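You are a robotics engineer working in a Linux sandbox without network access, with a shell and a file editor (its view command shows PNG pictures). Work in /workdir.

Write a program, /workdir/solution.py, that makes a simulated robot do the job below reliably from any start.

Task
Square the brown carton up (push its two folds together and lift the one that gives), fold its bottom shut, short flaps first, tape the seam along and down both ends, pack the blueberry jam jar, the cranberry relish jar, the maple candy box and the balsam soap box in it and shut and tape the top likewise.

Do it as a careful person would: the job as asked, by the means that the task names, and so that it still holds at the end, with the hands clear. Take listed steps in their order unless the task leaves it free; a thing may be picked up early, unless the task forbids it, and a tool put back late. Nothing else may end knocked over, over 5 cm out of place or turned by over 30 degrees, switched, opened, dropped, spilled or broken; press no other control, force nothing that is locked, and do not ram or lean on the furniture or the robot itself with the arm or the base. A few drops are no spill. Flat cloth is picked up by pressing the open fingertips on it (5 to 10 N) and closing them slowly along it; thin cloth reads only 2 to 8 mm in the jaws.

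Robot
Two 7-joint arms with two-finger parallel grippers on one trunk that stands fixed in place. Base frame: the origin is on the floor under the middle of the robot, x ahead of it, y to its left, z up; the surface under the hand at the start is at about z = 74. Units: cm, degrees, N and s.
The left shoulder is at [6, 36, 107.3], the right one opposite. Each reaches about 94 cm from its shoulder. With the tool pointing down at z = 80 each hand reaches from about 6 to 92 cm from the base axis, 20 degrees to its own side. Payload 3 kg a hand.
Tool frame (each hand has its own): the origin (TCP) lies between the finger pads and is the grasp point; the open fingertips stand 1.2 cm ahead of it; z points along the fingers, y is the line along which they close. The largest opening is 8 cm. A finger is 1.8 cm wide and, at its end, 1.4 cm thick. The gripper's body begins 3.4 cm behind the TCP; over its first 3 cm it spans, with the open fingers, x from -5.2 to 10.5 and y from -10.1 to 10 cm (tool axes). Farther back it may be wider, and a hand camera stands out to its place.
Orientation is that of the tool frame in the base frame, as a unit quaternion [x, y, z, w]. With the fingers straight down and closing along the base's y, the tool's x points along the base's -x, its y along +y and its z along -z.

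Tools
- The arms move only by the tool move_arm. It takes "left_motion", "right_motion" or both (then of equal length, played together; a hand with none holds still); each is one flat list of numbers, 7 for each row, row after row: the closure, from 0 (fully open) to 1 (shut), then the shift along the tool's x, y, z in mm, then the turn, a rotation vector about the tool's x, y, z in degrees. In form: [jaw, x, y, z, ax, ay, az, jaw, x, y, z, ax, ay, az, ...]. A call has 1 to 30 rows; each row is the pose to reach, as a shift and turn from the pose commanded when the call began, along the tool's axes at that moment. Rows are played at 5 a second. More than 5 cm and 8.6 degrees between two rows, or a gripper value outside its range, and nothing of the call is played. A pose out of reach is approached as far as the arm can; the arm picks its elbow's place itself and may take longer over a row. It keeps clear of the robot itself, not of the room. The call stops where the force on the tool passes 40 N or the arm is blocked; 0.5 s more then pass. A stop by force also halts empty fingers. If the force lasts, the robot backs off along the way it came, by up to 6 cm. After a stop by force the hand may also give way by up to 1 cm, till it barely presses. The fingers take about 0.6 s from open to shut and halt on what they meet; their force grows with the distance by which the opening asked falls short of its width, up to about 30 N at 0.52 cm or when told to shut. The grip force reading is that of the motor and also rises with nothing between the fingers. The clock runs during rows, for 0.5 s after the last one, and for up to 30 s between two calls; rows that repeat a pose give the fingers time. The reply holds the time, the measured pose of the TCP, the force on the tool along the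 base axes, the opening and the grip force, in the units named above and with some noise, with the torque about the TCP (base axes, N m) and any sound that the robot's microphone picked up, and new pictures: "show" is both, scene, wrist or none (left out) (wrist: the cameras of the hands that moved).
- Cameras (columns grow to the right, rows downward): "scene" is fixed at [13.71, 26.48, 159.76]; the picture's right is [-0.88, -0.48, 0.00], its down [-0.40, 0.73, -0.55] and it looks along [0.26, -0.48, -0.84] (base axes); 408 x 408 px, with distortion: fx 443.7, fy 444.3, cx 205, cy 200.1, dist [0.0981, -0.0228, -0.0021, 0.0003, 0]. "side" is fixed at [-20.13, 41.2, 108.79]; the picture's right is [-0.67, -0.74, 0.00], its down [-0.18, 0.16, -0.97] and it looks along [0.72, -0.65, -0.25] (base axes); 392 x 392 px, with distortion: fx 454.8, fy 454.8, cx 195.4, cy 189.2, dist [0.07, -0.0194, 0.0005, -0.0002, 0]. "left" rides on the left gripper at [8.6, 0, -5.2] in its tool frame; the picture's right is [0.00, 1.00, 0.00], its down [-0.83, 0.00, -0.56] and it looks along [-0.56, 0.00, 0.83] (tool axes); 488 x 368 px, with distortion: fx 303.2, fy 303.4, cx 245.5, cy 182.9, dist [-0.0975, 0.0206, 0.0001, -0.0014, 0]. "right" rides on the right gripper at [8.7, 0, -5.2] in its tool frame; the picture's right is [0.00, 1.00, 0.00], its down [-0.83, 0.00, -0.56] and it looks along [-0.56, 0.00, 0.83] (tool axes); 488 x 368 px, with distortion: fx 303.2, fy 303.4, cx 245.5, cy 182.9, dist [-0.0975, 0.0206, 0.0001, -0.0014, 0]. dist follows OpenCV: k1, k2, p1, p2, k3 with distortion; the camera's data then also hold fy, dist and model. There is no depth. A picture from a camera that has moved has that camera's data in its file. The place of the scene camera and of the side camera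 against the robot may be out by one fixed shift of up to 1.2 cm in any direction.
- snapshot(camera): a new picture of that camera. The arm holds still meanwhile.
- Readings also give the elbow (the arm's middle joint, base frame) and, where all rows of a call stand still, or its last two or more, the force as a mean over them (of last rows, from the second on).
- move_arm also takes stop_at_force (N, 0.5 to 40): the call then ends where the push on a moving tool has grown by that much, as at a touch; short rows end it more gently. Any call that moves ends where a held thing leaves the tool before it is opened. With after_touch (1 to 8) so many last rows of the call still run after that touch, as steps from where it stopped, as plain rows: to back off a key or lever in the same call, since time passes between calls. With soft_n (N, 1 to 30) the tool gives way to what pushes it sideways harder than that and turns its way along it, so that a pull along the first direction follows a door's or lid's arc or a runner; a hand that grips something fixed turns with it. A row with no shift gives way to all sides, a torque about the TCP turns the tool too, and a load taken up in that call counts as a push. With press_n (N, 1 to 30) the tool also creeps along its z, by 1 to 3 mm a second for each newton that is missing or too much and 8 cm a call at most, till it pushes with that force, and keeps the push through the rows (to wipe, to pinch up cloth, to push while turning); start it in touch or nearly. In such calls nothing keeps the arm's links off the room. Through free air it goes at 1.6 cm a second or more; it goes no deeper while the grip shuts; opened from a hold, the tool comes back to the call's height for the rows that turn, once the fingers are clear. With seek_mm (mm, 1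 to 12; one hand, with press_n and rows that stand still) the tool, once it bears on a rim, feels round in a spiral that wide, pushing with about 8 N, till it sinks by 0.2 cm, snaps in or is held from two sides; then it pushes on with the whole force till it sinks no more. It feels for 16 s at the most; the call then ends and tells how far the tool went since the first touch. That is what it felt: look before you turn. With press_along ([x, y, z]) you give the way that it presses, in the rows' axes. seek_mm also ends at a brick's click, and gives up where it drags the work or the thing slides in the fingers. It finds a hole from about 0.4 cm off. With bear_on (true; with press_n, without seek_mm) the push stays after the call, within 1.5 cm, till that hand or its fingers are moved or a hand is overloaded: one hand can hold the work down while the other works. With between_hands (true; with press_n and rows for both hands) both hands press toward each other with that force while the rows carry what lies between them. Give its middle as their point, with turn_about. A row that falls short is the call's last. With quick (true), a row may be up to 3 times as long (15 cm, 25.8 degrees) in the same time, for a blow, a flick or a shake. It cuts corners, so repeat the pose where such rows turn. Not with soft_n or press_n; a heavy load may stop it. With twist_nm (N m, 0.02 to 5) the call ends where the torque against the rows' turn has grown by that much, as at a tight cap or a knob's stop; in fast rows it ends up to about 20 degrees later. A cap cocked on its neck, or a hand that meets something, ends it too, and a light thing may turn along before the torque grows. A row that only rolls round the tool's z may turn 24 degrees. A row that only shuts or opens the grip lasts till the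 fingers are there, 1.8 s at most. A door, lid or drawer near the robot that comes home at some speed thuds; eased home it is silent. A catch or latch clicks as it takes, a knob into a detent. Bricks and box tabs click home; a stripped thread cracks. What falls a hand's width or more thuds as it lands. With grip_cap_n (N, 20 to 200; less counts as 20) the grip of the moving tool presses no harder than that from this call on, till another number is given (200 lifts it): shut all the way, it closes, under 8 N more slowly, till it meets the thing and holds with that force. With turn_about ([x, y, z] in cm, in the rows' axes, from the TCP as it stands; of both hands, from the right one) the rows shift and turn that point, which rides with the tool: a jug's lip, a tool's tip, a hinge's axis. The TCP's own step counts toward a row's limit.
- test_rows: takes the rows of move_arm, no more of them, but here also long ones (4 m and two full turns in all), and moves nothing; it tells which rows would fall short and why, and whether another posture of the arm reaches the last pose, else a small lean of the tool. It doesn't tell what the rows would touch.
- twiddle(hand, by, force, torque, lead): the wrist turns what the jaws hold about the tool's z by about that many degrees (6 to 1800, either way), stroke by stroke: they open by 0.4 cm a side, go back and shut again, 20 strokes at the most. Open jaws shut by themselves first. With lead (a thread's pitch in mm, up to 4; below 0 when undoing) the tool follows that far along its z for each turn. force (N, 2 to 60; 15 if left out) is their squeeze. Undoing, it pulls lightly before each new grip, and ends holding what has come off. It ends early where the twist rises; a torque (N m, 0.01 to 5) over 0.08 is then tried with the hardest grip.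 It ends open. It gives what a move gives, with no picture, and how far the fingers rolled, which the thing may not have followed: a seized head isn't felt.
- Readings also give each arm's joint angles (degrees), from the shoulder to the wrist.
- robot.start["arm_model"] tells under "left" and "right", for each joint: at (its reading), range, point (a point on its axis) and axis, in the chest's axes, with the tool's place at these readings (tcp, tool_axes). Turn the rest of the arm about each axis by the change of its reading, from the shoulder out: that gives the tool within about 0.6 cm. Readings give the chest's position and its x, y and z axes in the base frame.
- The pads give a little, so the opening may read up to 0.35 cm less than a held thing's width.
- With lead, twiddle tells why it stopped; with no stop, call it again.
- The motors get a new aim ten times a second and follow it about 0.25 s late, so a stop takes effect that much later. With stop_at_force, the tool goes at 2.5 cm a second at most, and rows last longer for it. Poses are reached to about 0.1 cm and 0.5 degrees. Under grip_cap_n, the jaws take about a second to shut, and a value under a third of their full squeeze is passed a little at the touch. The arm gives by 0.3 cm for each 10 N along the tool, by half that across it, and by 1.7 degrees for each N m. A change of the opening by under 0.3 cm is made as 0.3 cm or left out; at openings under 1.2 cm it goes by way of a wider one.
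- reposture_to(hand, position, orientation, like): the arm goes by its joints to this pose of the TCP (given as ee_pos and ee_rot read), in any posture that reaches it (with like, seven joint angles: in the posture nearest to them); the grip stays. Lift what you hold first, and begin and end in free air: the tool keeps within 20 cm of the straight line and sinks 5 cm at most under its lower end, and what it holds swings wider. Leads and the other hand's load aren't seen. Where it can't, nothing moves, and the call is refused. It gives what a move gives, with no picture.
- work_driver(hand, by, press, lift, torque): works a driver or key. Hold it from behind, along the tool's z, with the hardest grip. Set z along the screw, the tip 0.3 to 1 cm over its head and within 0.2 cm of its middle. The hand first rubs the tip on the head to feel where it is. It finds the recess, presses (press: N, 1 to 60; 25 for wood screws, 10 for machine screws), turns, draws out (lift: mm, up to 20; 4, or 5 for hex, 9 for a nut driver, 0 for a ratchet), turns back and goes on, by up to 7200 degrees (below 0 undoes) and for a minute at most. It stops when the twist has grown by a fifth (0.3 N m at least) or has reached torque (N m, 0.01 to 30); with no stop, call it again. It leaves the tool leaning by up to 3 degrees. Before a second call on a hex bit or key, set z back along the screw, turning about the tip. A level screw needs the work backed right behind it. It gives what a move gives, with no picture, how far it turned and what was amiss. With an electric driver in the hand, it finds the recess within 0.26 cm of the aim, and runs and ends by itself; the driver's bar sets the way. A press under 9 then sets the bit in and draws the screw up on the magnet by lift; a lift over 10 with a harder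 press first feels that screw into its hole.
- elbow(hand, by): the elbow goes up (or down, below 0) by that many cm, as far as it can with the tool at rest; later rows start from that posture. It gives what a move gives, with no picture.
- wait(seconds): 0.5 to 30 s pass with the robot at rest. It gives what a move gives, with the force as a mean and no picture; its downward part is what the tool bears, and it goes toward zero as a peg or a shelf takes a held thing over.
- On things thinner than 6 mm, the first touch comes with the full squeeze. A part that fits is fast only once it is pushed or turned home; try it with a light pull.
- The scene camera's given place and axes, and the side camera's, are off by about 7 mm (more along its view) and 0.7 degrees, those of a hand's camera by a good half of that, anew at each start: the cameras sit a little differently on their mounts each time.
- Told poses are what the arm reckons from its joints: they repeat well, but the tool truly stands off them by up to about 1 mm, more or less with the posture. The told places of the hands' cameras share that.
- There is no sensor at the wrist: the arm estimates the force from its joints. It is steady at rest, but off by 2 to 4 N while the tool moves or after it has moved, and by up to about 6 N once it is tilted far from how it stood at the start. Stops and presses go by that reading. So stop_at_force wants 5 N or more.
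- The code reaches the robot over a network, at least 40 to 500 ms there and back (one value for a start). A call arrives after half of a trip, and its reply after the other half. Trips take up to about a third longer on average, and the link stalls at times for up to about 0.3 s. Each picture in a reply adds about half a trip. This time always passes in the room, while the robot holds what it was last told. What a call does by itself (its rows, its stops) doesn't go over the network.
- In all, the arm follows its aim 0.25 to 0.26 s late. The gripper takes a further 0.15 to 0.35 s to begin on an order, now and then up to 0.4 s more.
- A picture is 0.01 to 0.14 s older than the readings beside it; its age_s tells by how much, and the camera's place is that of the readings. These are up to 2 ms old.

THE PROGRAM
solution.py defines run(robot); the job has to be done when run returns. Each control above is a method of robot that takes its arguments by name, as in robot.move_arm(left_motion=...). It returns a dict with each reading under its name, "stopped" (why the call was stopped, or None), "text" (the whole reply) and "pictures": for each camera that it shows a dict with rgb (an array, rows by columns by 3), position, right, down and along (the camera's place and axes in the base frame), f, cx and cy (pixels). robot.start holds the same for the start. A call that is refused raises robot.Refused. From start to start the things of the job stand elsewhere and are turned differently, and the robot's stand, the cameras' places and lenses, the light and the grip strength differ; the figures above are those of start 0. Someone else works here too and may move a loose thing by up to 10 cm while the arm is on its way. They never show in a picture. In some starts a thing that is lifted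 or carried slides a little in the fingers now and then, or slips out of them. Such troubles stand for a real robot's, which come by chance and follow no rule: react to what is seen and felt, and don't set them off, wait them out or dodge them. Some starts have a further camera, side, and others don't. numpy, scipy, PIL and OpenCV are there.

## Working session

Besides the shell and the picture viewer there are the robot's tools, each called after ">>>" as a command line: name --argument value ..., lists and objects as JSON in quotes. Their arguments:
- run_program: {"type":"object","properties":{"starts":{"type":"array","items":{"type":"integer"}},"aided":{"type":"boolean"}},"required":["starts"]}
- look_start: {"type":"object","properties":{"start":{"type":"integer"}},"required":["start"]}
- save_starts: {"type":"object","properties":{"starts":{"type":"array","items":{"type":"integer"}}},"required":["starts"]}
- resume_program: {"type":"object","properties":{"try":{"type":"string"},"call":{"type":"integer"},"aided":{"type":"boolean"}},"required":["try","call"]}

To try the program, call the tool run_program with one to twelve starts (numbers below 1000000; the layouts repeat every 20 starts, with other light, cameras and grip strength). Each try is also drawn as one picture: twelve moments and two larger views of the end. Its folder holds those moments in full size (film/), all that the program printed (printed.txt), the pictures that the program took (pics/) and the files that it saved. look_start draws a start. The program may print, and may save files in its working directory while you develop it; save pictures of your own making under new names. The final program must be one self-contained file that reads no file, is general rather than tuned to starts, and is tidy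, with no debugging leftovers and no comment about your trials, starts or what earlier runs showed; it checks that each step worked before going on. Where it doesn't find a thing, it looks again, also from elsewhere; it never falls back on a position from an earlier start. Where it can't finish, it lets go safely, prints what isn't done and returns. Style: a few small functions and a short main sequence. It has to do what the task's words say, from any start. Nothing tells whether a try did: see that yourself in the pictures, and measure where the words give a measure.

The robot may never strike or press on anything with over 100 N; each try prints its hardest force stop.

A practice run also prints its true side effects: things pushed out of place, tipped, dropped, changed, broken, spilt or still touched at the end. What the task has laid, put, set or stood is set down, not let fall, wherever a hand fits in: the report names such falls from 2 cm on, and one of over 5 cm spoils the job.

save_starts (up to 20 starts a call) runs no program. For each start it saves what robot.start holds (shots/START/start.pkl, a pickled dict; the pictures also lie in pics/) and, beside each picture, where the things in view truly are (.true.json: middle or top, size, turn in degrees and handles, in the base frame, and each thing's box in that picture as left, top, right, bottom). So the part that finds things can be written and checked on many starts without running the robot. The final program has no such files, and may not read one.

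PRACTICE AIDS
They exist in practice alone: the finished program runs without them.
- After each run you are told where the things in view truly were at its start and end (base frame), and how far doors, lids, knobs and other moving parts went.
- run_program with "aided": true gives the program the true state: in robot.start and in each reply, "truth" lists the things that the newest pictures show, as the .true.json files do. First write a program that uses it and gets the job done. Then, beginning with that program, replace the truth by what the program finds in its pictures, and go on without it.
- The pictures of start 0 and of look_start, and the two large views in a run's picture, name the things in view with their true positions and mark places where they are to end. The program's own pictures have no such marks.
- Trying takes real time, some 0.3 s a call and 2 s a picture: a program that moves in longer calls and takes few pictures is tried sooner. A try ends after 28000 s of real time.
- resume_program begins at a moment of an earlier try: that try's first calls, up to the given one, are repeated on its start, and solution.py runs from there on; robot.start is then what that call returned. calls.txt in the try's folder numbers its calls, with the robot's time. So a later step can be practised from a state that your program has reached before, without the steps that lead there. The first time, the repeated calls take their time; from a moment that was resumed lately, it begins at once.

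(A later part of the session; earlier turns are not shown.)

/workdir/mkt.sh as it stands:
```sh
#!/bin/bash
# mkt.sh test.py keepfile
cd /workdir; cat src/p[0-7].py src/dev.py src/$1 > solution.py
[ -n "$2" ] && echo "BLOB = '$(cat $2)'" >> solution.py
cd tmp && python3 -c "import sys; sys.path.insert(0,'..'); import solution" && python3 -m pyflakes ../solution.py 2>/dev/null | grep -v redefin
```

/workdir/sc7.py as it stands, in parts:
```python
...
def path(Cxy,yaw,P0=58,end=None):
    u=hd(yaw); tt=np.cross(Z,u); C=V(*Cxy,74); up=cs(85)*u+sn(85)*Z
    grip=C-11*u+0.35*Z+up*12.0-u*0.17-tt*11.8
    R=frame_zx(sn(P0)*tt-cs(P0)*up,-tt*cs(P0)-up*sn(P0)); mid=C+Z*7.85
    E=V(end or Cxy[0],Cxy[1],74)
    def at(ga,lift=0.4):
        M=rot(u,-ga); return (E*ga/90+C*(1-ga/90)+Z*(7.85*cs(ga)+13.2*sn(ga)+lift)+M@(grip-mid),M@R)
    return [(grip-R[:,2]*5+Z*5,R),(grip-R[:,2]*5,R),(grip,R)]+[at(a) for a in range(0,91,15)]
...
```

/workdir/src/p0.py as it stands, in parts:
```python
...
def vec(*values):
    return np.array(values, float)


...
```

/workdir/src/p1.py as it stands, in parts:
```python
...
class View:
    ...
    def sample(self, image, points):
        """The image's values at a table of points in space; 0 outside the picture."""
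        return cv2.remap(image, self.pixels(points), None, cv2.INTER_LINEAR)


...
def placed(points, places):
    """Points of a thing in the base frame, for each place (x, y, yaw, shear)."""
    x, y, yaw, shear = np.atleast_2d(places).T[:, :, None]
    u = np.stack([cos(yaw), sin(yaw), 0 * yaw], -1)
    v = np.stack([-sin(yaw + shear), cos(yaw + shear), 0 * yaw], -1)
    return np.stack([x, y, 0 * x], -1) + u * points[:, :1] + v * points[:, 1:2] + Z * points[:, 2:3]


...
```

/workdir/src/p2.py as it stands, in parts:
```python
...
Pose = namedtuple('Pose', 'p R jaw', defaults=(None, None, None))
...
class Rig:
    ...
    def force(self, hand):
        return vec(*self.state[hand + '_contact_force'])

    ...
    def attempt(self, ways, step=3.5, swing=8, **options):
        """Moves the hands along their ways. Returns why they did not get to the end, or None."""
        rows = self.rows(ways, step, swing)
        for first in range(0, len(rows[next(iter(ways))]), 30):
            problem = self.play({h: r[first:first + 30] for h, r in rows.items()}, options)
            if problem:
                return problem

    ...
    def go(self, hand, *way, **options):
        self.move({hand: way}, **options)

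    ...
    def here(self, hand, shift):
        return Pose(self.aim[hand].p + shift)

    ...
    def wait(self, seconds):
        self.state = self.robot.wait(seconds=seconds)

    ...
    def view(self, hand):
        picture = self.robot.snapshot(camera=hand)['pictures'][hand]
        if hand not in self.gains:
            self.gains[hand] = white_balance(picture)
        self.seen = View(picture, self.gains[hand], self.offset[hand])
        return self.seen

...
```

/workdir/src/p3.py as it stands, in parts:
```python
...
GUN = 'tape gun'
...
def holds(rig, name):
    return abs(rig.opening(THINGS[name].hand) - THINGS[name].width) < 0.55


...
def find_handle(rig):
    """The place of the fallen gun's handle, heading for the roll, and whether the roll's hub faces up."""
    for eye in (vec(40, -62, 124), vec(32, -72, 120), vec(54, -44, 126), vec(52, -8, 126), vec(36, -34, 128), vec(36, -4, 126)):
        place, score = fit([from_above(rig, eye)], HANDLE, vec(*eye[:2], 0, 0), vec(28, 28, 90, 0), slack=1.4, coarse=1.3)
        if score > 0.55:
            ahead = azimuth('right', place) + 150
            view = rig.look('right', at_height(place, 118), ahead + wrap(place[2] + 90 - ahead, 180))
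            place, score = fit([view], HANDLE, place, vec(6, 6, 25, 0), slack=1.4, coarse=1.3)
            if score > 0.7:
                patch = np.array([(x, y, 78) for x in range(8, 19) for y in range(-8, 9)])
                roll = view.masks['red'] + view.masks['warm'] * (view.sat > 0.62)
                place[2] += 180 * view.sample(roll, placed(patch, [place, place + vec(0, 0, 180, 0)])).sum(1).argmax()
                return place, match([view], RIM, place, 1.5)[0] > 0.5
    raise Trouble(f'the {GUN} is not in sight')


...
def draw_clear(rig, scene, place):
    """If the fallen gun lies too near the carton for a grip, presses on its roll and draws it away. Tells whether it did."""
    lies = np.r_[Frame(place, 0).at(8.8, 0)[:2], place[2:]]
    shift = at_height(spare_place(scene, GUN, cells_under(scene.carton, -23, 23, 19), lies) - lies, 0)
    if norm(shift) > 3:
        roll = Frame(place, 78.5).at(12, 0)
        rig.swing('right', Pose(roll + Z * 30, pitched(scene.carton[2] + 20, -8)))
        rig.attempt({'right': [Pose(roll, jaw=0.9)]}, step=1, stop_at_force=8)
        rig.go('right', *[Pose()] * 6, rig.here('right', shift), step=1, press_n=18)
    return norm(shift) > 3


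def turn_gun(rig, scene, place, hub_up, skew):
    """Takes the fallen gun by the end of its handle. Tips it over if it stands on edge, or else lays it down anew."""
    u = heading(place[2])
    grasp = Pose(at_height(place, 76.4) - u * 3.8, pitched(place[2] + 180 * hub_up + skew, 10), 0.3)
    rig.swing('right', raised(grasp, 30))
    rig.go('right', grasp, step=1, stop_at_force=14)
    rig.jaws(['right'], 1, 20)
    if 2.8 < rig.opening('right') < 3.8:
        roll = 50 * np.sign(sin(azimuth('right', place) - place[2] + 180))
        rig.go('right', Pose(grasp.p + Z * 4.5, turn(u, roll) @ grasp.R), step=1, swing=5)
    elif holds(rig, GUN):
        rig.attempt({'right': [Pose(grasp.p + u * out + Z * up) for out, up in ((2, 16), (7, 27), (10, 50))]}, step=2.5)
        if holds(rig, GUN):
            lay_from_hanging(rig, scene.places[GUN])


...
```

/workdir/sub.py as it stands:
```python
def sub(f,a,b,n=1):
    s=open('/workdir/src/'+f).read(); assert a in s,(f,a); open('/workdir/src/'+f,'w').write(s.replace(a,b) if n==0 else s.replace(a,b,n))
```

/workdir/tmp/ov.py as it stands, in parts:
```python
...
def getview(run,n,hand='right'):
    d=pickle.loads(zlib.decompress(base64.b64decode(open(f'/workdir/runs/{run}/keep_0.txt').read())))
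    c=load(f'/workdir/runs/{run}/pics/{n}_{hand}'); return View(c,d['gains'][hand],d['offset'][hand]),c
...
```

```bash
cd /workdir; cat src/dev.py; ls runs | tail -20; ls runs/067*; cat runs/067*/log.txt | cut -c1-200 | tail -70
```

```text
# ---- dev hooks
import pickle, base64, zlib, traceback
np.set_printoptions(precision=2, suppress=True, linewidth=200)
VERBOSE = False; SC = []; REL = [None, None]; TRUTH = {}; CALLS = [0]; RIG = []; LOG = open('log.txt', 'w')
def log(*a): print(*a, file=LOG, flush=True)
class Spy:
    def __init__(s, r): s.r = r; s.start = r.start; s.Refused = r.Refused; s.note(r.start)
    def note(s, x):
        for t in x.get('truth') or []: TRUTH[t['name']] = t
    def __getattr__(s, n):
        def f(**kw):
            x = getattr(s.r, n)(**kw); CALLS[0] += 1; s.note(x)
            ex = [l for l in x['text'].split('\n') if not l.startswith(('time','left_','right_','chest','left joints','right joints','pictures','stops so far','stopped in','heard: rip'))] if n != 'snapshot' else []
            if x.get('stopped'): ex.append(x['stopped'].split(';')[0])
            if ex: log(f'  !{CALLS[0]} {n} in', [q.name for q in traceback.extract_stack()[:-1] if q.name not in ('g', 'f', 'play', 'attempt', 'move', 'go', 'both', 'again')][-2:], ' / '.join(ex).replace('approached as far as the arm can', '')[:230])
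            for h in HANDS if n == 'move_arm' else ():
                if h + '_motion' in kw:
                    q = np.array(x[h + '_joint angles']); lo, hi = np.array(s.start['arm_model'][h]['range']).T; m = np.minimum(q - lo, hi - q)
                    if m.min() < 4: log(f'      lim {CALLS[0]}', h, f'j{m.argmin() + 1}={q[m.argmin()]:.0f}', [f.name for f in traceback.extract_stack()[:-1] if f.name not in ('g', 'f', 'play', 'attempt', 'move', 'go', 'both', 'again', 'carry', 'follow')][-1])
            if SC and SC[0].held and n != 'snapshot':
                name = SC[0].held; h = THINGS[name].hand; t = truth_of(name)
                if t:
                    R = Rotation.from_quat(x[h + '_ee_rot']).as_matrix(); rel = R.T @ (vec(*t[0]) - x[h + '_ee_pos'])
                    if VERBOSE or REL[0] != name or norm(rel - REL[1]) > 0.3:
                        log(f"    ~{CALLS[0]} t={x['time']:.1f} {name[:9]} rel {rel} z {x[h + '_ee_pos'][2]:.0f} tilt {t[2]} o {x[h + '_opening']} g {x[h + '_gripper_force']} F {vec(*x[h + '_contact_force'])} T {R.T @ x[h + '_wrist_torque']}"); REL[:] = name, rel
            return x
        return f
def say(tag=''):
    g = RIG[0]; l = g.state
    log(f"#{CALLS[0]} {tag} t={l['time']:.0f}", *[f"| {h[0]} {g.measured(h,0).p.round(1)} F{g.force(h).round(0)} o{l[h+'_opening']:.1f} {[round(v) for v in l[h+'_joint angles']]}" for h in HANDS])
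def carton():
    o = [''.join(w[:2] for w in n.replace('brown carton ', '').replace(' flap', '').split()) + f"={t['now']:.0f}" for n, t in TRUTH.items() if 'now' in t and abs(t['now']) > 2.5 and n not in ('brown carton left wall', 'brown carton right wall')]
    t = TRUTH.get('brown carton'); i = TRUTH.get('brown carton inside')
    return ' '.join(sorted(o)) + f" tilt {t and t['tilt']} {i and (i['top'], i['yaw'])}"
def spy(name, after):
    f = globals()[name]
    def g(*a, **k):
        r = f(*a, **k); after(r, *a); return r
    globals()[name] = g
def truth_of(name):
    t = TRUTH.get('red tape gun' if name == GUN else name); return t and (t['centre'], t['yaw'], t.get('tilt'))
_fit = fit; LAST = [0]
def fit(*a, **k):
    r = _fit(*a, **k); LAST[0] = r[1]; return r
def peek(rig):
    if TRUTH: rig.robot.snapshot(camera='scene')
    return carton()
def DEV(tag, *a): log('   ', tag, *a)
spy('take', lambda r, rig, sc, n, *a: log(f'#{CALLS[0]} took', n, sc.places[n][:3], truth_of(n), 'o', rig.opening(THINGS[n].hand)))
spy('locate', lambda r, *a: log(f'#{CALLS[0]} locate', r, round(float(LAST[0]), 2), carton()))
spy('view_sheet', lambda r, rig, sc: log(f'#{CALLS[0]} sheet', Frame(sc.carton, 0).at(-7.5, 0)[:2], sc.carton[2].round(1), round(float(LAST[0]), 2), truth_of('brown carton')))
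spy('fold_short', lambda r, rig, *a: log(f'#{CALLS[0]} short', r, peek(rig)))
spy('raise_short', lambda r, rig, *a: log(f'#{CALLS[0]} raised', peek(rig)))
spy('hold_down', lambda r, rig, *a: log(f'#{CALLS[0]} hold', rig.force('left')))
spy('fold_long', lambda r, rig, *a: log(f'#{CALLS[0]} long', r, rig.force('left')))
spy('put_in', lambda r, rig, sc, n: (peek(rig), log(f'#{CALLS[0]} packed', n, truth_of(n))))
_wait = Rig.wait
def wait(rig, seconds):
    _wait(rig, seconds)
    if seconds > 15: log(f'#{CALLS[0]} dwell', ' '.join(w for w in peek(rig).split() if w[:2] in ('le', 'ri')), rig.force('left'), rig.force('right'))
Rig.wait = wait
def keep(tag, scene):
    rig = RIG[0]; log(f"#{CALLS[0]} KEEP {tag} t={rig.state['time']:.0f}")
    d = dict(calls=CALLS[0], aim={h: tuple(a) for h, a in rig.aim.items()}, gains=rig.gains, offset=rig.offset, scene=dict(vars(scene), grasp=None), step=tag)
    open(f'keep_{tag}.txt', 'w').write(base64.b64encode(zlib.compress(pickle.dumps(d))).decode())
BLOB = None
def run(robot):
    rig, scene, first = Rig(Spy(robot)), Scene(), 0; RIG.append(rig); SC.append(scene)
    if BLOB:
        d = pickle.loads(zlib.decompress(base64.b64decode(BLOB))); CALLS[0] = d['calls']; first = d['step'] + 1
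        rig.aim = {h: Pose(*a) for h, a in d['aim'].items()}; rig.gains = d['gains']; rig.offset = d['offset']; scene.__dict__.update(d['scene'])
    if first == 7: find_box(rig, scene, UPRIGHT, SPREAD, good=0.3)
    for number, step in list(enumerate(STEPS.values()))[first:]:
        try:
            step(rig, scene); keep(number, scene)
            if number == 0: log('edge', scene.edge, 'work', scene.work, rig.offset)
        except Trouble as why:
            log('STOP', why, [f'{q.name}:{q.lineno}' for q in traceback.extract_tb(why.__traceback__)]); say('END'); print('STOP', number, str(why)[:150])
            let_go(rig, scene); return
    print('DONE')
062_start110
063_start114
063_start115
063_start116
063_start117
063_start118
063_start119
063_start120
063_start146
064_start114
064_start121
064_start122
064_start123
064_start135
064_start137
064_start140
064_start166
065_start137
066_start137
067_start137
calls.txt
film
film.png
keep_175.txt
log.txt
pics
printed.txt
solution.py
#189 took tape gun [ 53.1  -51.02  17.98] ([52.8, -51.2, 79.0], 18.0, 0) o 2.2
    ~190 t=429.0 tape gun rel [-4.07  1.69  0.92] z 87 tilt 0 o 2.2 g 42.4 F [-0.3  0.8 -3.9] T [ 0.16  0.08 -0.09]
  !191 move_arm in ['<module>', 'run'] heard: thud
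    ~191 t=433.5 tape gun rel [-23.15  -1.11  22.58] z 107 tilt 175 o 2.9 g 0.1 F [-2.1 -0.2  1.6] T [-0.12 -0.3   0.06]
DROP 0.75 15 [ 51.02 -54.65 107.38]
#199 handle (array([ 43.31, -37.63, 145.42,   0.  ]), np.False_) 0.98 ([50.2, -44.4, 76.7], -34.0, 176)
  !201 move_arm in ['right_gun', 'draw_clear'] stopped in row 16 (right hand): the force on the tool changed by as much as was asked
      lim 201 right j4=174 draw_clear
#203 drawn True [-1.7 -0.2  1.7] [ 39.31 -57.06  85.93] [ 39.4  -58.24  94.19]
#210 handle (array([ 42.68, -38.06, -31.12,   0.  ]), np.False_) 0.98 ([50.1, -44.5, 76.7], -31.0, 176)
  !212 move_arm in ['right_gun', 'draw_clear'] stopped in row 30 (right hand): the force on the tool changed by as much as was asked
  !213 move_arm in ['right_gun', 'draw_clear'] stopped in row 9 (right hand): the force on the tool passed its limit at 40 N (the readings are from after the stop)
#220 handle (array([ 42.23, -39.2 , -31.79,   0.  ]), np.False_) 0.98 ([49.5, -45.7, 76.7], -31.0, 176)
  !222 move_arm in ['right_gun', 'draw_clear'] stopped in row 29 (right hand): the force on the tool changed by as much as was asked
  !223 move_arm in ['right_gun', 'draw_clear'] stopped in row 14 (right hand): the force on the tool passed its limit at 50 N (the readings are from after the stop)
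#230 handle (array([ 40.95, -45.26, -32.74,   0.  ]), np.False_) 0.99 ([48.3, -51.9, 76.7], -32.0, 176)
  !232 move_arm in ['right_gun', 'draw_clear'] stopped in row 29 (right hand): the force on the tool changed by as much as was asked
  !233 move_arm in ['right_gun', 'draw_clear'] stopped in row 10 (right hand): the force on the tool passed its limit at 40 N (the readings are from after the stop)
#240 handle (array([ 39.64, -47.55, -32.23,   0.  ]), np.False_) 0.99 ([46.9, -54.2, 76.7], -32.0, 176)
  !242 move_arm in ['right_gun', 'draw_clear'] stopped in row 29 (right hand): the force on the tool changed by as much as was asked
#243 drawn True [-0.5  5.8 22.4] [ 49.78 -57.34  81.15] [ 49.76 -57.51  81.16]
#250 handle (array([ 39.89, -50.89, -32.75,   0.  ]), np.False_) 0.98 ([47.1, -57.5, 76.7], -32.0, 176)
#250 drawn False [ 0.7 -2.7  3.1] [ 37.47 -54.57 108.83] [ 37.46 -54.55 108.85]
#258 laid 2.2 [-0.4  0.5  2.7]
#266 handle (array([ 46.08, -55.05,  17.86,   0.  ]), np.True_) 0.81 ([54.8, -50.4, 76.9], 18.0, 0)
#268 righted [ 54.95 -50.26  18.17   0.  ] ([54.8, -50.4, 76.9], 18.0, 0)
#270 KEEP 175 t=676
#278 took tape gun [ 55.12 -49.98  19.52] ([54.7, -50.1, 78.9], 20.0, 0) o 2.2
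    ~279 t=694.6 tape gun rel [-3.99  1.77  0.84] z 87 tilt 0 o 2.2 g 42.2 F [ 1.3 -0.7 -1.7] T [-0.06  0.3  -0.23]
  !280 move_arm in ['<module>', 'run'] heard: thud
    ~280 t=700.9 tape gun rel [-42.55   5.64   6.8 ] z 115 tilt 176 o 2.9 g 0.1 F [ 0.  -1.   0.7] T [-0.45 -0.11 -0.04]
DROP 1.0 16 [ 51.62 -54.85 114.91]
#292 handle (array([ 61.38, -27.31, 103.66,   0.  ]), np.False_) 0.98 ([61.9, -37.0, 76.7], -76.0, 176)
  !294 move_arm in ['right_gun', 'draw_clear'] stopped in row 16 (right hand): the force on the tool changed by as much as was asked
#296 drawn True [-0.8  4.3 24.2] [ 65.23 -41.59  86.79] [ 65.22 -42.92  94.18]
#307 handle (array([ 62.16, -26.79, -77.23,   0.  ]), np.False_) 0.98 ([62.6, -36.5, 76.7], -77.0, 176)
  !309 move_arm in ['right_gun', 'draw_clear'] stopped in row 24 (right hand): the force on the tool changed by as much as was asked
#310 drawn True [-1.5  0.7  2.7] [ 69.65 -45.51  81.75] [ 69.66 -46.17  86.35]
#321 handle (array([ 63.55, -26.17, -78.64,   0.  ]), np.False_) 0.98 ([63.6, -35.8, 76.7], -78.0, 176)
  !323 move_arm in ['right_gun', 'draw_clear'] stopped in row 29 (right hand): the force on the tool changed by as much as was asked
#324 drawn True [-2.2  5.  21.9] [ 68.84 -45.61  81.12] [ 68.65 -46.03  81.2 ]
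  !330 move_arm in ['find_handle', 'look'] right hand out of reach, : row 11 (row 11: the arm is stretched; short by 3.8 cm and 6.0 degrees)
#331 handle (array([ 67.15, -33.57, -79.68,   0.  ]), np.False_) 0.99 ([67.1, -43.1, 76.9], -79.0, 180)
#331 drawn False [-0.8  0.6  1.2] [ 69.41 -34.31 109.21] [ 69.41 -34.31 109.21]
  !336 move_arm in ['right_gun', 'turn_gun'] stopped in row 6 (right hand): the held thing left the tool
  !339 move_arm in ['turn_gun', 'lay_from_hanging'] stopped in row 28 (right hand): the force on the tool passed its limit at 53 N (the readings are from after the stop)
  !349 move_arm in ['find_handle', 'look'] right hand out of reach, : row 6 (row 6: the arm is stretched; short by 1.5 cm and 4.0 degrees)
#350 handle (array([ 70.48, -31.2 , -67.53,   0.  ]), np.False_) 0.99 ([72.8, -40.5, 76.7], -67.0, 175)
#350 drawn False [-1.5  0.5  1.8] [ 68.78 -34.73 111.22] [ 68.78 -34.73 111.22]
  !352 move_arm in ['right_gun', 'turn_gun'] stopped in row 28 (right hand): the force on the tool changed by as much as was asked
  !362 move_arm in ['find_handle', 'look'] right hand out of reach, : row 7 (row 7: the arm is stretched; short by 3.0 cm and 7.0 degrees)
#363 handle (array([ 70.71, -30.6 , -65.3 ,   0.  ]), np.False_) 0.99 ([73.0, -39.8, 76.7], -65.0, 176)
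#363 drawn False [-1.7 -0.3  0.8] [ 68.58 -34.83 111.56] [ 68.58 -34.83 111.56]
  !365 move_arm in ['right_gun', 'turn_gun'] stopped in row 30 (right hand): the force on the tool changed by as much as was asked
  !375 move_arm in ['find_handle', 'look'] right hand out of reach, : row 6 (row 6: the arm is stretched; short by 0.4 cm and 1.0 degrees)
#376 handle (array([ 71.19, -29.96, -64.2 ,   0.  ]), np.False_) 1.0 ([73.6, -39.2, 76.7], -64.0, 176)
#376 drawn False [-0.8  1.4  2.2] [ 68.44 -34.47 111.77] [ 68.44 -34.47 111.77]
  !378 move_arm in ['right_gun', 'turn_gun'] stopped in row 30 (right hand): the force on the tool changed by as much as was asked
e.inspect(rig, GUN); log(f'#{CALLS[0]} righted', scene.places[GUN], truth_of(GUN))
                                   ~~~~~~~~~^^^^^^^^^^^^
  File "solution.py", line 687, in right_gun
    raise Trouble(f'the {GUN} cannot be taken up again')
<run_path>.Trouble: the tape gun cannot be taken up again

#381 END t=967 | l [ 46.  22. 110.] F[ 1. -2. -1.] o8.0 [21, -23, -1, 138, -1, 65, 20] | r [ 46.  -56.  109.9] F[-0.  0.  2.] o5.7 [-1, -20, -23, 134, -9, 65, -20]
```

```bash
cd /workdir; ls runs/067_start137/pics | head -100 | tr '\n' ' '; cat tmp/ov.py; cat tools_m.py
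```

```text
221_right.json 221_right.png 224_right.json 224_right.png 226_right.json 226_right.png 238_right.json 238_right.png 240_right.json 240_right.png 250_right.json 250_right.png 252_right.json 252_right.png 262_right.json 262_right.png 264_right.json 264_right.png 273_right.json 273_right.png 275_right.json 275_right.png 284_right.json 284_right.png 286_right.json 286_right.png 295_right.json 295_right.png 297_right.json 297_right.png 312_right.json 312_right.png 314_right.json 314_right.png 317_right.json 317_right.png 322_right.json 322_right.png 324_right.json 324_right.png 336_right.json 336_right.png 338_right.json 338_right.png 340_right.json 340_right.png 342_right.json 342_right.png 352_right.json 352_right.png 354_right.json 354_right.png 356_right.json 356_right.png 358_right.json 358_right.png 366_right.json 366_right.png 368_right.json 368_right.png 370_right.json 370_right.png 373_right.json 373_right.png 381_right.json 381_right.png 383_right.json 383_right.png 397_right.json 397_right.png 399_right.json 399_right.png 401_right.json 401_right.png 403_right.json 403_right.png 411_right.json 411_right.png 413_right.json 413_right.png 415_right.json 415_right.png 417_right.json 417_right.png 424_right.json 424_right.png 426_right.json 426_right.png 429_right.json 429_right.png 431_right.json 431_right.png import sys; sys.path.insert(0,'/workdir')
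import os; os.chdir('/workdir/tmp')
from solution import *
from tools_c import load
def getview(run,n,hand='right'):
    d=pickle.loads(zlib.decompress(base64.b64decode(open(f'/workdir/runs/{run}/keep_0.txt').read())))
    c=load(f'/workdir/runs/{run}/pics/{n}_{hand}'); return View(c,d['gains'][hand],d['offset'][hand]),c
def draw(v,c,shape,place,k=2):
    im=cv2.resize(c['rgb'][:,:,::-1].copy(),None,fx=k,fy=k)
    m=cv2.resize(v.masks[shape.colour],None,fx=k,fy=k)>0.5
    im[m^ndimage.binary_erosion(m)]=(255,0,255)
    for p in v.pixels(placed(shape.outline[:,:3],place))[0]: cv2.circle(im,(int(p[0]*k+k/2),int(p[1]*k+k/2)),2,(0,255,0),-1)
    return im
if __name__=='__main__':
    out=[]
    for run,n,g in (('050_start71',327,vec(43.9,-20.5,-107,0)),('050_start64',310,vec(43,-23.3,-105,0))):
        v,c=getview(run,n); p,s=fit([v],SPREAD,g,vec(12,12,30,0)); print(p,s); out.append(draw(v,c,SPREAD,p))
    cv2.imwrite('/workdir/tmp/a.png',np.hstack(out))
import cv2, numpy as np, sys
def mont(files, out, cols=2, scale=2, labels=None):
    ims=[cv2.imread(f) if isinstance(f,str) else f for f in files]
    ims=[cv2.resize(i,None,fx=scale,fy=scale,interpolation=cv2.INTER_CUBIC if scale>=1 else cv2.INTER_AREA) for i in ims]
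    h=max(i.shape[0] for i in ims); w=max(i.shape[1] for i in ims)
    rows=(len(ims)+cols-1)//cols
    M=np.zeros((rows*h,cols*w,3),np.uint8)
    for k,i in enumerate(ims):
        r,c=divmod(k,cols); M[r*h:r*h+i.shape[0],c*w:c*w+i.shape[1]]=i
        if labels: cv2.putText(M,str(labels[k]),(c*w+4,r*h+16),0,0.55,(0,255,255),2)
    cv2.imwrite(out,M)
if __name__=='__main__':
    out=sys.argv[1]; cols=int(sys.argv[2]); sc=float(sys.argv[3]); f=sys.argv[4:]
    mont(f,out,cols,sc,[x.split('/')[-1][:-4] for x in f])
```

```bash
cd /workdir; P=runs/067_start137/pics; python3 tools_m.py tmp/a.png 4 0.8 $P/240_right.png $P/252_right.png $P/297_right.png $P/314_right.png $P/342_right.png $P/358_right.png $P/373_right.png $P/383_right.png
```

```text
(no output)
```

View /workdir/tmp/a.png

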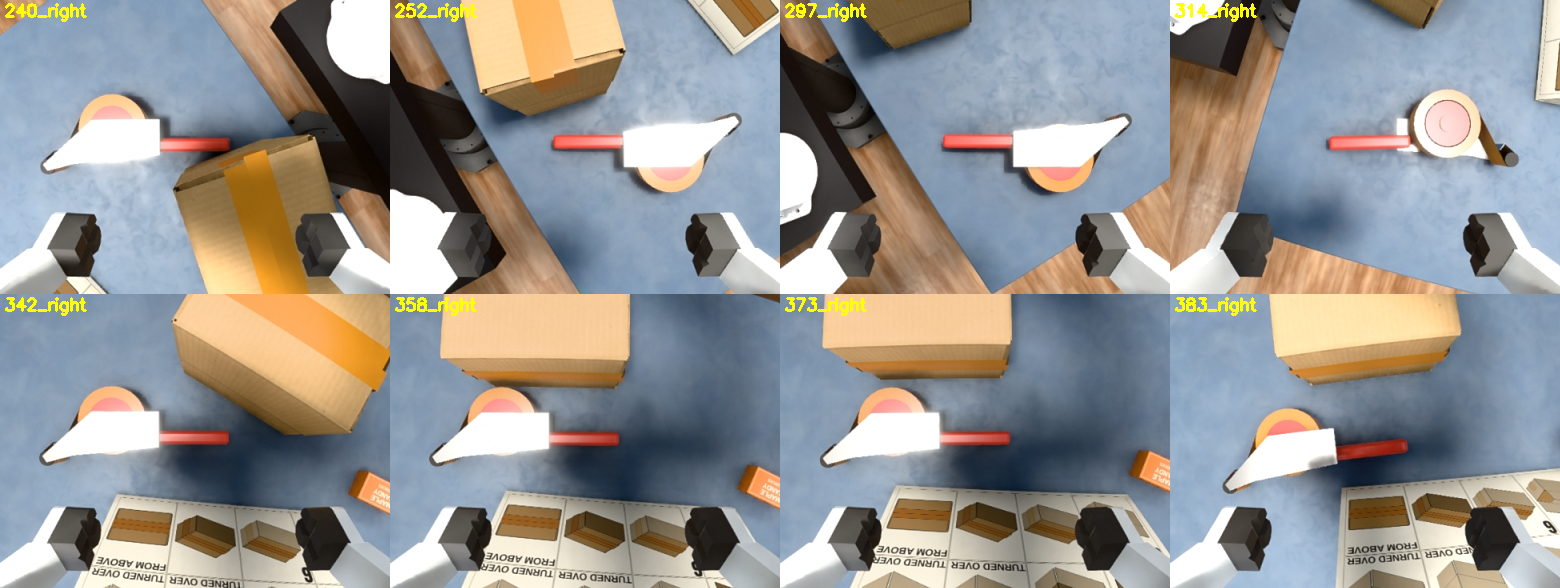

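```bash
cd /workdir; cat > tmp/ed.py <<'EOF'
import sys; sys.path.insert(0,'/workdir')
from sub import sub
sub('p3.py', """                patch = np.array([(x, y, 78) for x in range(8, 19) for y in range(-8, 9)])
                roll = view.masks['red'] + view.masks['warm'] * (view.sat > 0.62)
                place[2] += 180 * view.sample(roll, placed(patch, [place, place + vec(0, 0, 180, 0)])).sum(1).argmax()
""", """                beyond = np.array([(x, y, 78) for x in range(7, 17) for y in range(-2, 3)])
                body = view.masks['not table'] * (1 - 0.7 * view.masks['warm'])
                place[2] += 180 * view.sample(body, placed(beyond, [place, place + vec(0, 0, 180, 0)])).sum(1).argmax()
""")
sub('p3.py', """        rig.go('right', *[Pose()] * 6, rig.here('right', shift), step=1, press_n=18)
""", """        if rig.aim['right'].p[2] < 83:
            down = Z * np.clip((rig.force('right')[2] - 14) * 0.03, -0.5, 0.5)
            rig.go('right', rig.here('right', down), rig.here('right', down + shift), step=1)
""")
sub('p3.py', """        rig.attempt({'right': [Pose(grasp.p + u * out + Z * up) for out, up in ((2, 16), (7, 27), (10, 50))]}, step=2.5)
        if holds(rig, GUN):
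""", """        rig.attempt({'right': [Pose(grasp.p + u * out + Z * up) for out, up in ((2, 16), (7, 27), (10, 50))]}, step=2.5)
        rig.wait(1)
        if holds(rig, GUN):
""")
EOF
python3 tmp/ed.py; sed -i 's/^FIRST = .*/FIRST = OVER_CARTON[0]/; s/^KS = .*/KS = (0.75, 0.5, 0.3, 1.0)/' src/t8.py; grep -n "336\b" -A4 runs/067_start137/calls.txt | cut -c1-220 | head; ./mkt.sh t8.py runs/064_start137/keep_4.txt
```

```text
336:336 846.3 s move_arm
337-337 849.5 s reposture_to
338-338 853.3 s move_arm
339-339 859.8 s move_arm
340-340 863.0 s move_arm
```

>>> resume_program --try "064_start137" --call 181 --aided true

```text
start 137: the program ran to its end; ended at 603 s after 97 calls; force stops 0; side effects: none; picture: runs/068_start137/film.png
truly, at the start (base frame, cm): brown carton middle [50.9, -10.3, 74.2], turned -104.0 degrees; blueberry jam jar middle [52.6, 10.0, 76.8], turned -164.0 degrees; brown carton inside top [46.1, -9.2, 81.8], turned -104.0 degrees; cranberry relish jar middle [59.3, 26.6, 76.8], turned -134.0 degrees; maple candy box middle [40.5, 9.2, 75.5], turned -102.0 degrees; balsam soap box middle [44.3, 22.0, 75.5], turned 72.0 degrees; carton leaflet middle [80.8, -16.0, 87.3], turned -81.0 degrees; brown carton front top flap middle [60.1, -12.5, 74.2], turned to 0.0 degrees (shut 90.0, open 0.0); brown carton back top flap middle [56.6, -27.1, 75.1], turned to 0.0 degrees (shut 90.0, open 0.0); brown carton left top flap middle [60.5, -9.0, 74.8], turned to 0.0 degrees (shut 90.0, open 0.0); brown carton right top flap middle [55.4, -30.4, 74.4], turned to -0.0 degrees (shut 90.0, open 0.0); brown carton left wall middle [51.8, -6.9, 74.8], turned to 2.0 degrees (shut 90.0, open 0.0); brown carton back wall middle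 [47.4, -24.9, 75.1], turned to 178.0 degrees (shut 90.0, open 0.0); brown carton right wall middle [46.6, -28.4, 74.4], turned to 2.0 degrees (shut 90.0, open 0.0); brown carton left bottom flap middle [43.0, -4.8, 74.8], turned to 0.0 degrees (shut 90.0, open 0.0); brown carton front bottom flap middle [41.8, -8.1, 74.2], turned to 0.0 degrees (shut 90.0, open 0.0)
truly, at the end (base frame, cm): brown carton middle [35.9, -19.2, 87.1], turned -112.0 degrees; blueberry jam jar middle [53.0, 12.9, 76.8], turned -164.0 degrees; brown carton inside top [43.0, -22.1, 92.1], turned -112.0 degrees; cranberry relish jar middle [59.3, 26.6, 76.8], turned -134.0 degrees; maple candy box middle [63.1, 8.0, 75.5], turned -101.0 degrees; balsam soap box middle [44.3, 22.0, 75.5], turned 72.0 degrees; brown carton right bottom flap middle [40.2, -28.5, 92.1], turned to 93.3 degrees (shut 90.0, open 0.0); brown carton right wall middle [38.9, -32.1, 87.1], turned to 92.4 degrees (shut 90.0, open 0.0); red tape gun middle [44.4, -40.2, 76.7], turned -29.0 degrees; brown carton back bottom flap middle [46.8, -22.9, 92.7], turned to 90.4 degrees (shut 90.0, open 0.0); brown carton back wall middle [50.3, -24.4, 87.1], turned to 87.6 degrees (shut 90.0, open 0.0); brown carton front bottom flap middle [39.4, -20.6, 92.7], turned to 90.4 degrees (shut 90.0, open 0.0); brown carton right top flap middle [38.9, -32.1, 78.2], turned to -0.0 degrees (shut 90.0, open 0.0); brown carton left wall middle [47.3, -11.4, 87.1], turned to 92.4 degrees (shut 90.0, open 0.0); brown carton left bottom flap middle [46.1, -15.0, 92.0], turned to 94.8 degrees (shut 90.0, open 0.0)
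truly, parts that move: brown carton front top flap turns from 90 (shut) to 0 (open) degrees: 0 at the start, 0 to 0.8 on the way, 0.8 at the end; brown carton back top flap turns from 90 (shut) to 0 (open) degrees: 0 at the start, 0 to 0.8 on the way, 0.7 at the end; brown carton left top flap turns from 90 (shut) to 0 (open) degrees: 0 at the start, 0 to 0 on the way, 0 at the end; brown carton right top flap turns from 90 (shut) to 0 (open) degrees: -0 at the start, -0 to -0 on the way, -0 at the end; brown carton left wall turns from 90 (shut) to 0 (open) degrees: 2 at the start, 2 to 92.4 on the way, 92.4 at the end; brown carton back wall turns from 90 (shut) to 0 (open) degrees: 178 at the start, 87.6 to 178 on the way, 87.6 at the end; brown carton right wall turns from 90 (shut) to 0 (open) degrees: 2 at the start, 2 to 92.4 on the way, 92.4 at the end; brown carton left bottom flap turns from 90 (shut) to 0 (open) degrees: 0 at the start, 0 to 94.9 on the way, 94.8 at the end
```

```bash
cd /workdir; cut -c1-200 runs/068_start137/log.txt; ls runs/068_start137/pics | grep png | tr '\n' ' '
```

```text
#189 took tape gun [ 53.07 -51.05  17.71] ([52.9, -51.2, 78.9], 18.0, 0) o 2.2
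    ~190 t=428.9 tape gun rel [-4.16  1.71  0.91] z 87 tilt 0 o 2.2 g 42.4 F [-0.5  0.3 -4. ] T [ 0.1   0.04 -0.09]
  !191 move_arm in ['<module>', 'run'] heard: thud
    ~191 t=433.4 tape gun rel [-23.21  -1.47  22.34] z 107 tilt 176 o 2.9 g 0.1 F [-1.5 -0.4  1.3] T [-0.16 -0.2   0.03]
DROP 0.75 15 [ 44.65 -52.88 107.38]
#199 handle (array([ 36.19, -36.74, 153.21,   0.  ]), np.False_) 0.98 ([44.0, -42.7, 76.7], -27.0, 176)
  !201 move_arm in ['right_gun', 'draw_clear'] right hand out of reach, : row 6 (row 6: the arm would meet the robot's body; short by 0.5 cm and 0.0 degrees)
      lim 201 right j4=174 draw_clear
#201 drawn True [-1.5  1.8  3.2] [ 25.45 -31.37 103.19] [ 25.45 -31.37 103.19]
      lim 202 right j4=174 jaws
#208 handle (array([ 36.31, -35.99, 151.76,   0.  ]), np.False_) 0.98 ([44.2, -41.9, 76.7], -28.0, 175)
  !210 move_arm in ['right_gun', 'draw_clear'] right hand out of reach, : row 7 (row 7: joint 2, 4 at its end (1 is at the shoulder); short by 0.7 cm and 0.0 degrees)
      lim 210 right j4=174 draw_clear
#210 drawn True [ 0.  -0.2  2.3] [ 25.67 -30.29 102.45] [ 25.67 -30.29 102.45]
      lim 211 right j4=174 jaws
#221 handle (array([ 36.84, -34.97, 150.04,   0.  ]), np.False_) 0.99 ([44.2, -41.2, 76.7], -29.0, 176)
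  !223 move_arm in ['right_gun', 'draw_clear'] right hand out of reach, : row 9 (row 9: joint 2, 4 at its end (1 is at the shoulder); short by 1.1 cm and 0.0 degrees)
      lim 223 right j4=174 draw_clear
#223 drawn True [-0.2 -0.6  1.9] [ 26.5  -28.95 100.83] [ 26.5  -28.95 100.83]
      lim 224 right j4=174 jaws
#234 handle (array([ 36.92, -33.99, 150.68,   0.  ]), np.False_) 0.96 ([44.5, -40.2, 76.7], -29.0, 175)
  !236 move_arm in ['right_gun', 'draw_clear'] right hand out of reach, : row 9 (row 9: joint 2, 4 at its end (1 is at the shoulder); short by 1.1 cm and 0.0 degrees)
      lim 236 right j4=174 draw_clear
#236 drawn True [-0.6  1.3  2.2] [ 26.65 -28.04 100.59] [ 26.65 -28.04 100.59]
      lim 237 right j4=174 jaws
#247 handle (array([ 36.93, -34.05, 150.14,   0.  ]), np.False_) 0.98 ([44.4, -40.2, 76.7], -29.0, 176)
  !249 move_arm in ['right_gun', 'draw_clear'] right hand out of reach, : row 9 (row 9: joint 2, 4 at its end (1 is at the shoulder); short by 1.1 cm and 0.0 degrees)
      lim 249 right j4=174 draw_clear
#249 drawn True [0.5 0.9 2.1] [ 26.63 -28.09 100.57] [ 26.63 -28.09 100.57]
      lim 250 right j4=174 jaws
#260 handle (array([ 36.95, -34.08, 150.14,   0.  ]), np.False_) 0.98 ([44.4, -40.2, 76.7], -29.0, 176)
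  !262 move_arm in ['right_gun', 'draw_clear'] right hand out of reach, : row 9 (row 9: joint 2, 4 at its end (1 is at the shoulder); short by 1.1 cm and 0.0 degrees)
      lim 262 right j4=174 draw_clear
#262 drawn True [0.9 0.1 1.2] [ 26.67 -28.08 100.56] [ 26.67 -28.08 100.56]
      lim 263 right j4=174 jaws
#273 handle (array([ 36.89, -34.04, 150.14,   0.  ]), np.False_) 0.98 ([44.4, -40.2, 76.7], -29.0, 176)
  !275 move_arm in ['right_gun', 'draw_clear'] right hand out of reach, : row 9 (row 9: joint 2, 4 at its end (1 is at the shoulder); short by 0.8 cm and 0.0 degrees)
      lim 275 right j4=174 draw_clear
#275 drawn True [ 0.  -0.1  3.3] [ 26.59 -28.05 100.61] [ 26.59 -28.05 100.61]
      lim 276 right j4=174 jaws
e.inspect(rig, GUN); log(f'#{CALLS[0]} righted', scene.places[GUN], truth_of(GUN))
                                   ~~~~~~~~~^^^^^^^^^^^^
  File "solution.py", line 690, in right_gun
    raise Trouble(f'the {GUN} cannot be taken up again')
<run_path>.Trouble: the tape gun cannot be taken up again

#278 END t=603 | l [ 46.  22. 110.] F[-0. -2. -0.] o8.0 [21, -23, -2, 138, -1, 65, 20] | r [ 46. -56. 110.] F[-0.  1.  2.] o5.6 [-1, -20, -24, 134, -9, 65, -19]
221_right.png 224_right.png 226_right.png 238_right.png 240_right.png 248_right.png 250_right.png 258_right.png 260_right.png 262_right.png 264_right.png 272_right.png 274_right.png 276_right.png 278_right.png 285_right.png 287_right.png 290_right.png 292_right.png 299_right.png 301_right.png 303_right.png 306_right.png 313_right.png 315_right.png 317_right.png 319_right.png 
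```

```bash
cd /workdir; P=runs/068_start137/pics; cp runs/064_start137/keep_0.txt runs/068_start137/; cp runs/064_start137/keep_0.txt runs/067_start137/; cat > tmp/q.py <<'EOF'
from ov import *
out=[]
for run,n in (('068_start137',240),('068_start137',278),('067_start137',240)):
    v,c=getview(run,n); body=v.masks['not table']*(1-0.7*v.masks['warm'])
    out.append(np.vstack([c['rgb'][:,:,::-1],cv2.cvtColor((body*255).astype(np.uint8),cv2.COLOR_GRAY2BGR)]))
cv2.imwrite('a.png',np.hstack(out))
EOF
cd tmp; python3 q.py
```

```text
(no output)
```

View /workdir/tmp/a.png

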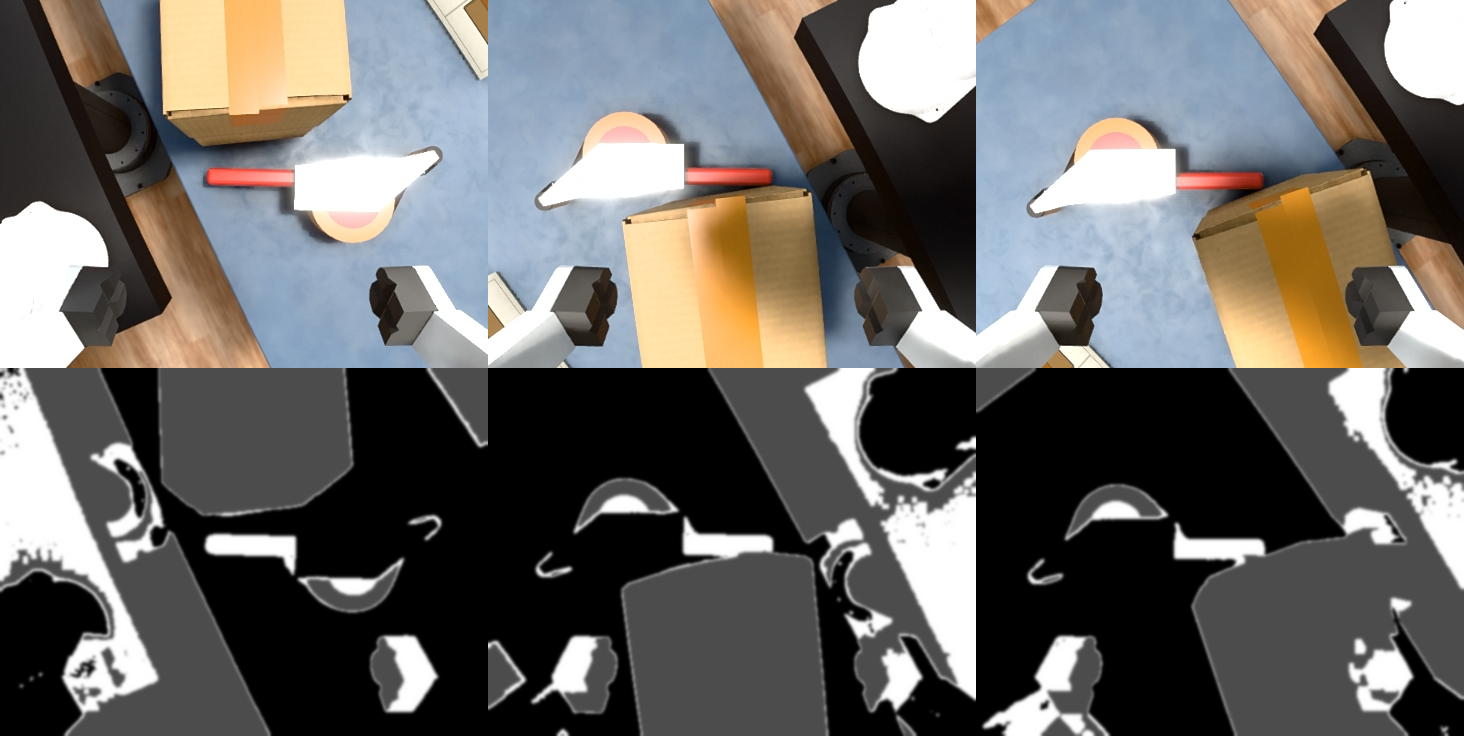

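```bash
cd /workdir; cat > tmp/ed.py <<'EOF'
import sys; sys.path.insert(0,'/workdir')
from sub import sub
sub('p3.py', """                body = view.masks['not table'] * (1 - 0.7 * view.masks['warm'])
""", """                hub, tape, plate = view.masks['red'], view.masks['warm'] * (view.sat > 0.62), view.light * (1 - view.sat)
                body = np.max([hub, tape, plate], 0)
""")
EOF
python3 tmp/ed.py; ./mkt.sh t8.py runs/064_start137/keep_4.txt; cat > tmp/q.py <<'EOF'
from ov import *
for run,n,g in (('068_start137',240,(36.2,-36.7,-27)),('068_start137',278,(36.9,-34,-29)),('067_start137',240,(43.3,-37.6,-34)),('067_start137',314,(46,-55,18)),('067_start137',342,(61.4,-27.3,-76)),('067_start137',383,(67,-33.6,-79)),('067_start137',403,(70.5,-31,-67))):
    view,c=getview(run,n); place=vec(*g,0)
    beyond = np.array([(x, y, 78) for x in range(7, 17) for y in range(-2, 3)])
    hub, tape, plate = view.masks['red'], view.masks['warm'] * (view.sat > 0.62), view.light * (1 - view.sat)
    body = np.max([hub, tape, plate], 0)
    print(n, body.dtype, view.sample(body, placed(beyond, [place, place + vec(0, 0, 180, 0)])).mean(1))
EOF
cd tmp; python3 q.py
```

```text
240 float32 [0.96 0.3 ]
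278 float32 [0.96 0.23]
240 float32 [0.96 0.37]
314 float32 [0.81 0.52]
342 float32 [0.94 0.22]
383 float32 [0.88 0.23]
403 float32 [0.87 0.28]
```

>>> resume_program --try "064_start137" --call 181 --aided true

```text
start 137: the program ran to its end; ended at 470 s after 22 calls; force stops 1, the hardest at 40 N; side effects: gift gun is still touched; picture: runs/069_start137/film.png
truly, at the start (base frame, cm): brown carton middle [50.9, -10.3, 74.2], turned -104.0 degrees; blueberry jam jar middle [52.6, 10.0, 76.8], turned -164.0 degrees; brown carton inside top [46.1, -9.2, 81.8], turned -104.0 degrees; cranberry relish jar middle [59.3, 26.6, 76.8], turned -134.0 degrees; maple candy box middle [40.5, 9.2, 75.5], turned -102.0 degrees; balsam soap box middle [44.3, 22.0, 75.5], turned 72.0 degrees; carton leaflet middle [80.8, -16.0, 87.3], turned -81.0 degrees; brown carton front top flap middle [60.1, -12.5, 74.2], turned to 0.0 degrees (shut 90.0, open 0.0); brown carton back top flap middle [56.6, -27.1, 75.1], turned to 0.0 degrees (shut 90.0, open 0.0); brown carton left top flap middle [60.5, -9.0, 74.8], turned to 0.0 degrees (shut 90.0, open 0.0); brown carton right top flap middle [55.4, -30.4, 74.4], turned to -0.0 degrees (shut 90.0, open 0.0); brown carton left wall middle [51.8, -6.9, 74.8], turned to 2.0 degrees (shut 90.0, open 0.0); brown carton back wall middle [47.4, -24.9, 75.1], turned to 178.0 degrees (shut 90.0, open 0.0); brown carton right wall middle [46.6, -28.4, 74.4], turned to 2.0 degrees (shut 90.0, open 0.0); brown carton left bottom flap middle [43.0, -4.8, 74.8], turned to 0.0 degrees (shut 90.0, open 0.0); brown carton front bottom flap middle [41.8, -8.1, 74.2], turned to 0.0 degrees (shut 90.0, open 0.0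)
truly, at the end (base frame, cm): brown carton middle [36.3, -14.7, 87.1], turned -120.0 degrees; blueberry jam jar middle [53.0, 12.9, 76.8], turned -164.0 degrees; brown carton inside top [43.0, -18.5, 92.1], turned -120.0 degrees; cranberry relish jar middle [59.3, 26.6, 76.8], turned -134.0 degrees; maple candy box middle [63.1, 8.0, 75.5], turned -101.0 degrees; balsam soap box middle [44.3, 22.0, 75.5], turned 72.0 degrees; red tape gun middle [44.9, -55.9, 76.8], turned -37.0 degrees; brown carton right top flap middle [37.6, -27.9, 78.2], turned to -0.1 degrees (shut 90.0, open 0.0); brown carton right wall middle [37.6, -27.9, 87.1], turned to 92.4 degrees (shut 90.0, open 0.0); brown carton back top flap middle [49.9, -21.7, 77.8], turned to 0.8 degrees (shut 90.0, open 0.0); brown carton right bottom flap middle [39.3, -24.5, 92.1], turned to 93.3 degrees (shut 90.0, open 0.0); brown carton back wall middle [50.0, -21.7, 87.1], turned to 87.6 degrees (shut 90.0, open 0.0); brown carton left wall middle [48.7, -8.5, 87.1], turned to 92.4 degrees (shut 90.0, open 0.0); brown carton left bottom flap middle [46.9, -11.9, 92.0], turned to 94.8 degrees (shut 90.0, open 0.0); brown carton back bottom flap middle [46.6, -19.8, 92.7], turned to 90.4 degrees (shut 90.0, open 0.0); brown carton front bottom flap middle [39.6, -16.6, 92.7], turned to 90.4 degrees (shut 90.0, open 0.0)
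truly, parts that move: brown carton front top flap turns from 90 (shut) to 0 (open) degrees: 0 at the start, 0 to 0.8 on the way, 0.8 at the end; brown carton back top flap turns from 90 (shut) to 0 (open) degrees: 0 at the start, 0 to 0.8 on the way, 0.8 at the end; brown carton left top flap turns from 90 (shut) to 0 (open) degrees: 0 at the start, 0 to 0.1 on the way, 0.1 at the end; brown carton right top flap turns from 90 (shut) to 0 (open) degrees: -0 at the start, -0.1 to -0 on the way, -0.1 at the end; brown carton left wall turns from 90 (shut) to 0 (open) degrees: 2 at the start, 2 to 92.4 on the way, 92.4 at the end; brown carton back wall turns from 90 (shut) to 0 (open) degrees: 178 at the start, 87.6 to 178 on the way, 87.6 at the end; brown carton right wall turns from 90 (shut) to 0 (open) degrees: 2 at the start, 2 to 92.4 on the way, 92.4 at the end; brown carton left bottom flap turns from 90 (shut) to 0 (open) degrees: 0 at the start, 0 to 94.9 on the way, 94.8 at the end
```

```bash
cd /workdir; cut -c1-220 runs/069_start137/log.txt
```

```text
#189 took tape gun [ 53.1  -51.02  17.98] ([52.9, -51.1, 78.9], 18.0, 0) o 2.2
    ~190 t=430.3 tape gun rel [-4.09  1.76  0.9 ] z 87 tilt 0 o 2.2 g 42.4 F [-0.3  0.1 -2.2] T [ 0.08  0.09 -0.12]
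  !191 move_arm in ['<module>', 'run'] heard: thud
    ~191 t=435.7 tape gun rel [-23.27  -2.56  21.53] z 107 tilt 175 o 2.9 g 0.1 F [-1.7 -1.1  1.4] T [-0.38 -0.3  -0.  ]
DROP 0.75 15 [ 44.66 -52.88 107.38]
#199 handle (array([ 37.93, -36.84, -35.64,   0.  ]), np.False_) 0.98 ([44.6, -43.7, 76.7], -35.0, 175)
  !201 move_arm in ['right_gun', 'draw_clear'] stopped in row 29 (right hand): the force on the tool changed by as much as was asked
#202 drawn True [-1.   6.9 11.3] [ 48.64 -56.81  81.13] [ 48.56 -56.97  80.79]
  !203 move_arm in ['right_gun', 'jaws'] stopped in row 1 (right hand): the force on the tool passed its limit at 40 N (the readings are from after the stop)
^^^^^^^^^^^^^^^^^^^^^^^^^^^^^^^^^^^^^^^^^^^^^^^^^^^
  File "solution.py", line 280, in move
    raise Trouble(problem)
<run_path>.Trouble: stopped in row 1 (right hand): the force on the tool passed its limit at 40 N (the readings are from after the stop); the commanded pose is now the measured one

#203 END t=470 | l [ 46.  22. 110.] F[-0. -0.  0.] o8.0 [21, -23, -2, 138, -1, 65, 20] | r [ 48.7 -56.8  81.2] F[-1.  1.  3.] o2.2 [102, -28, -134, 138, -28, 30, -104]
```

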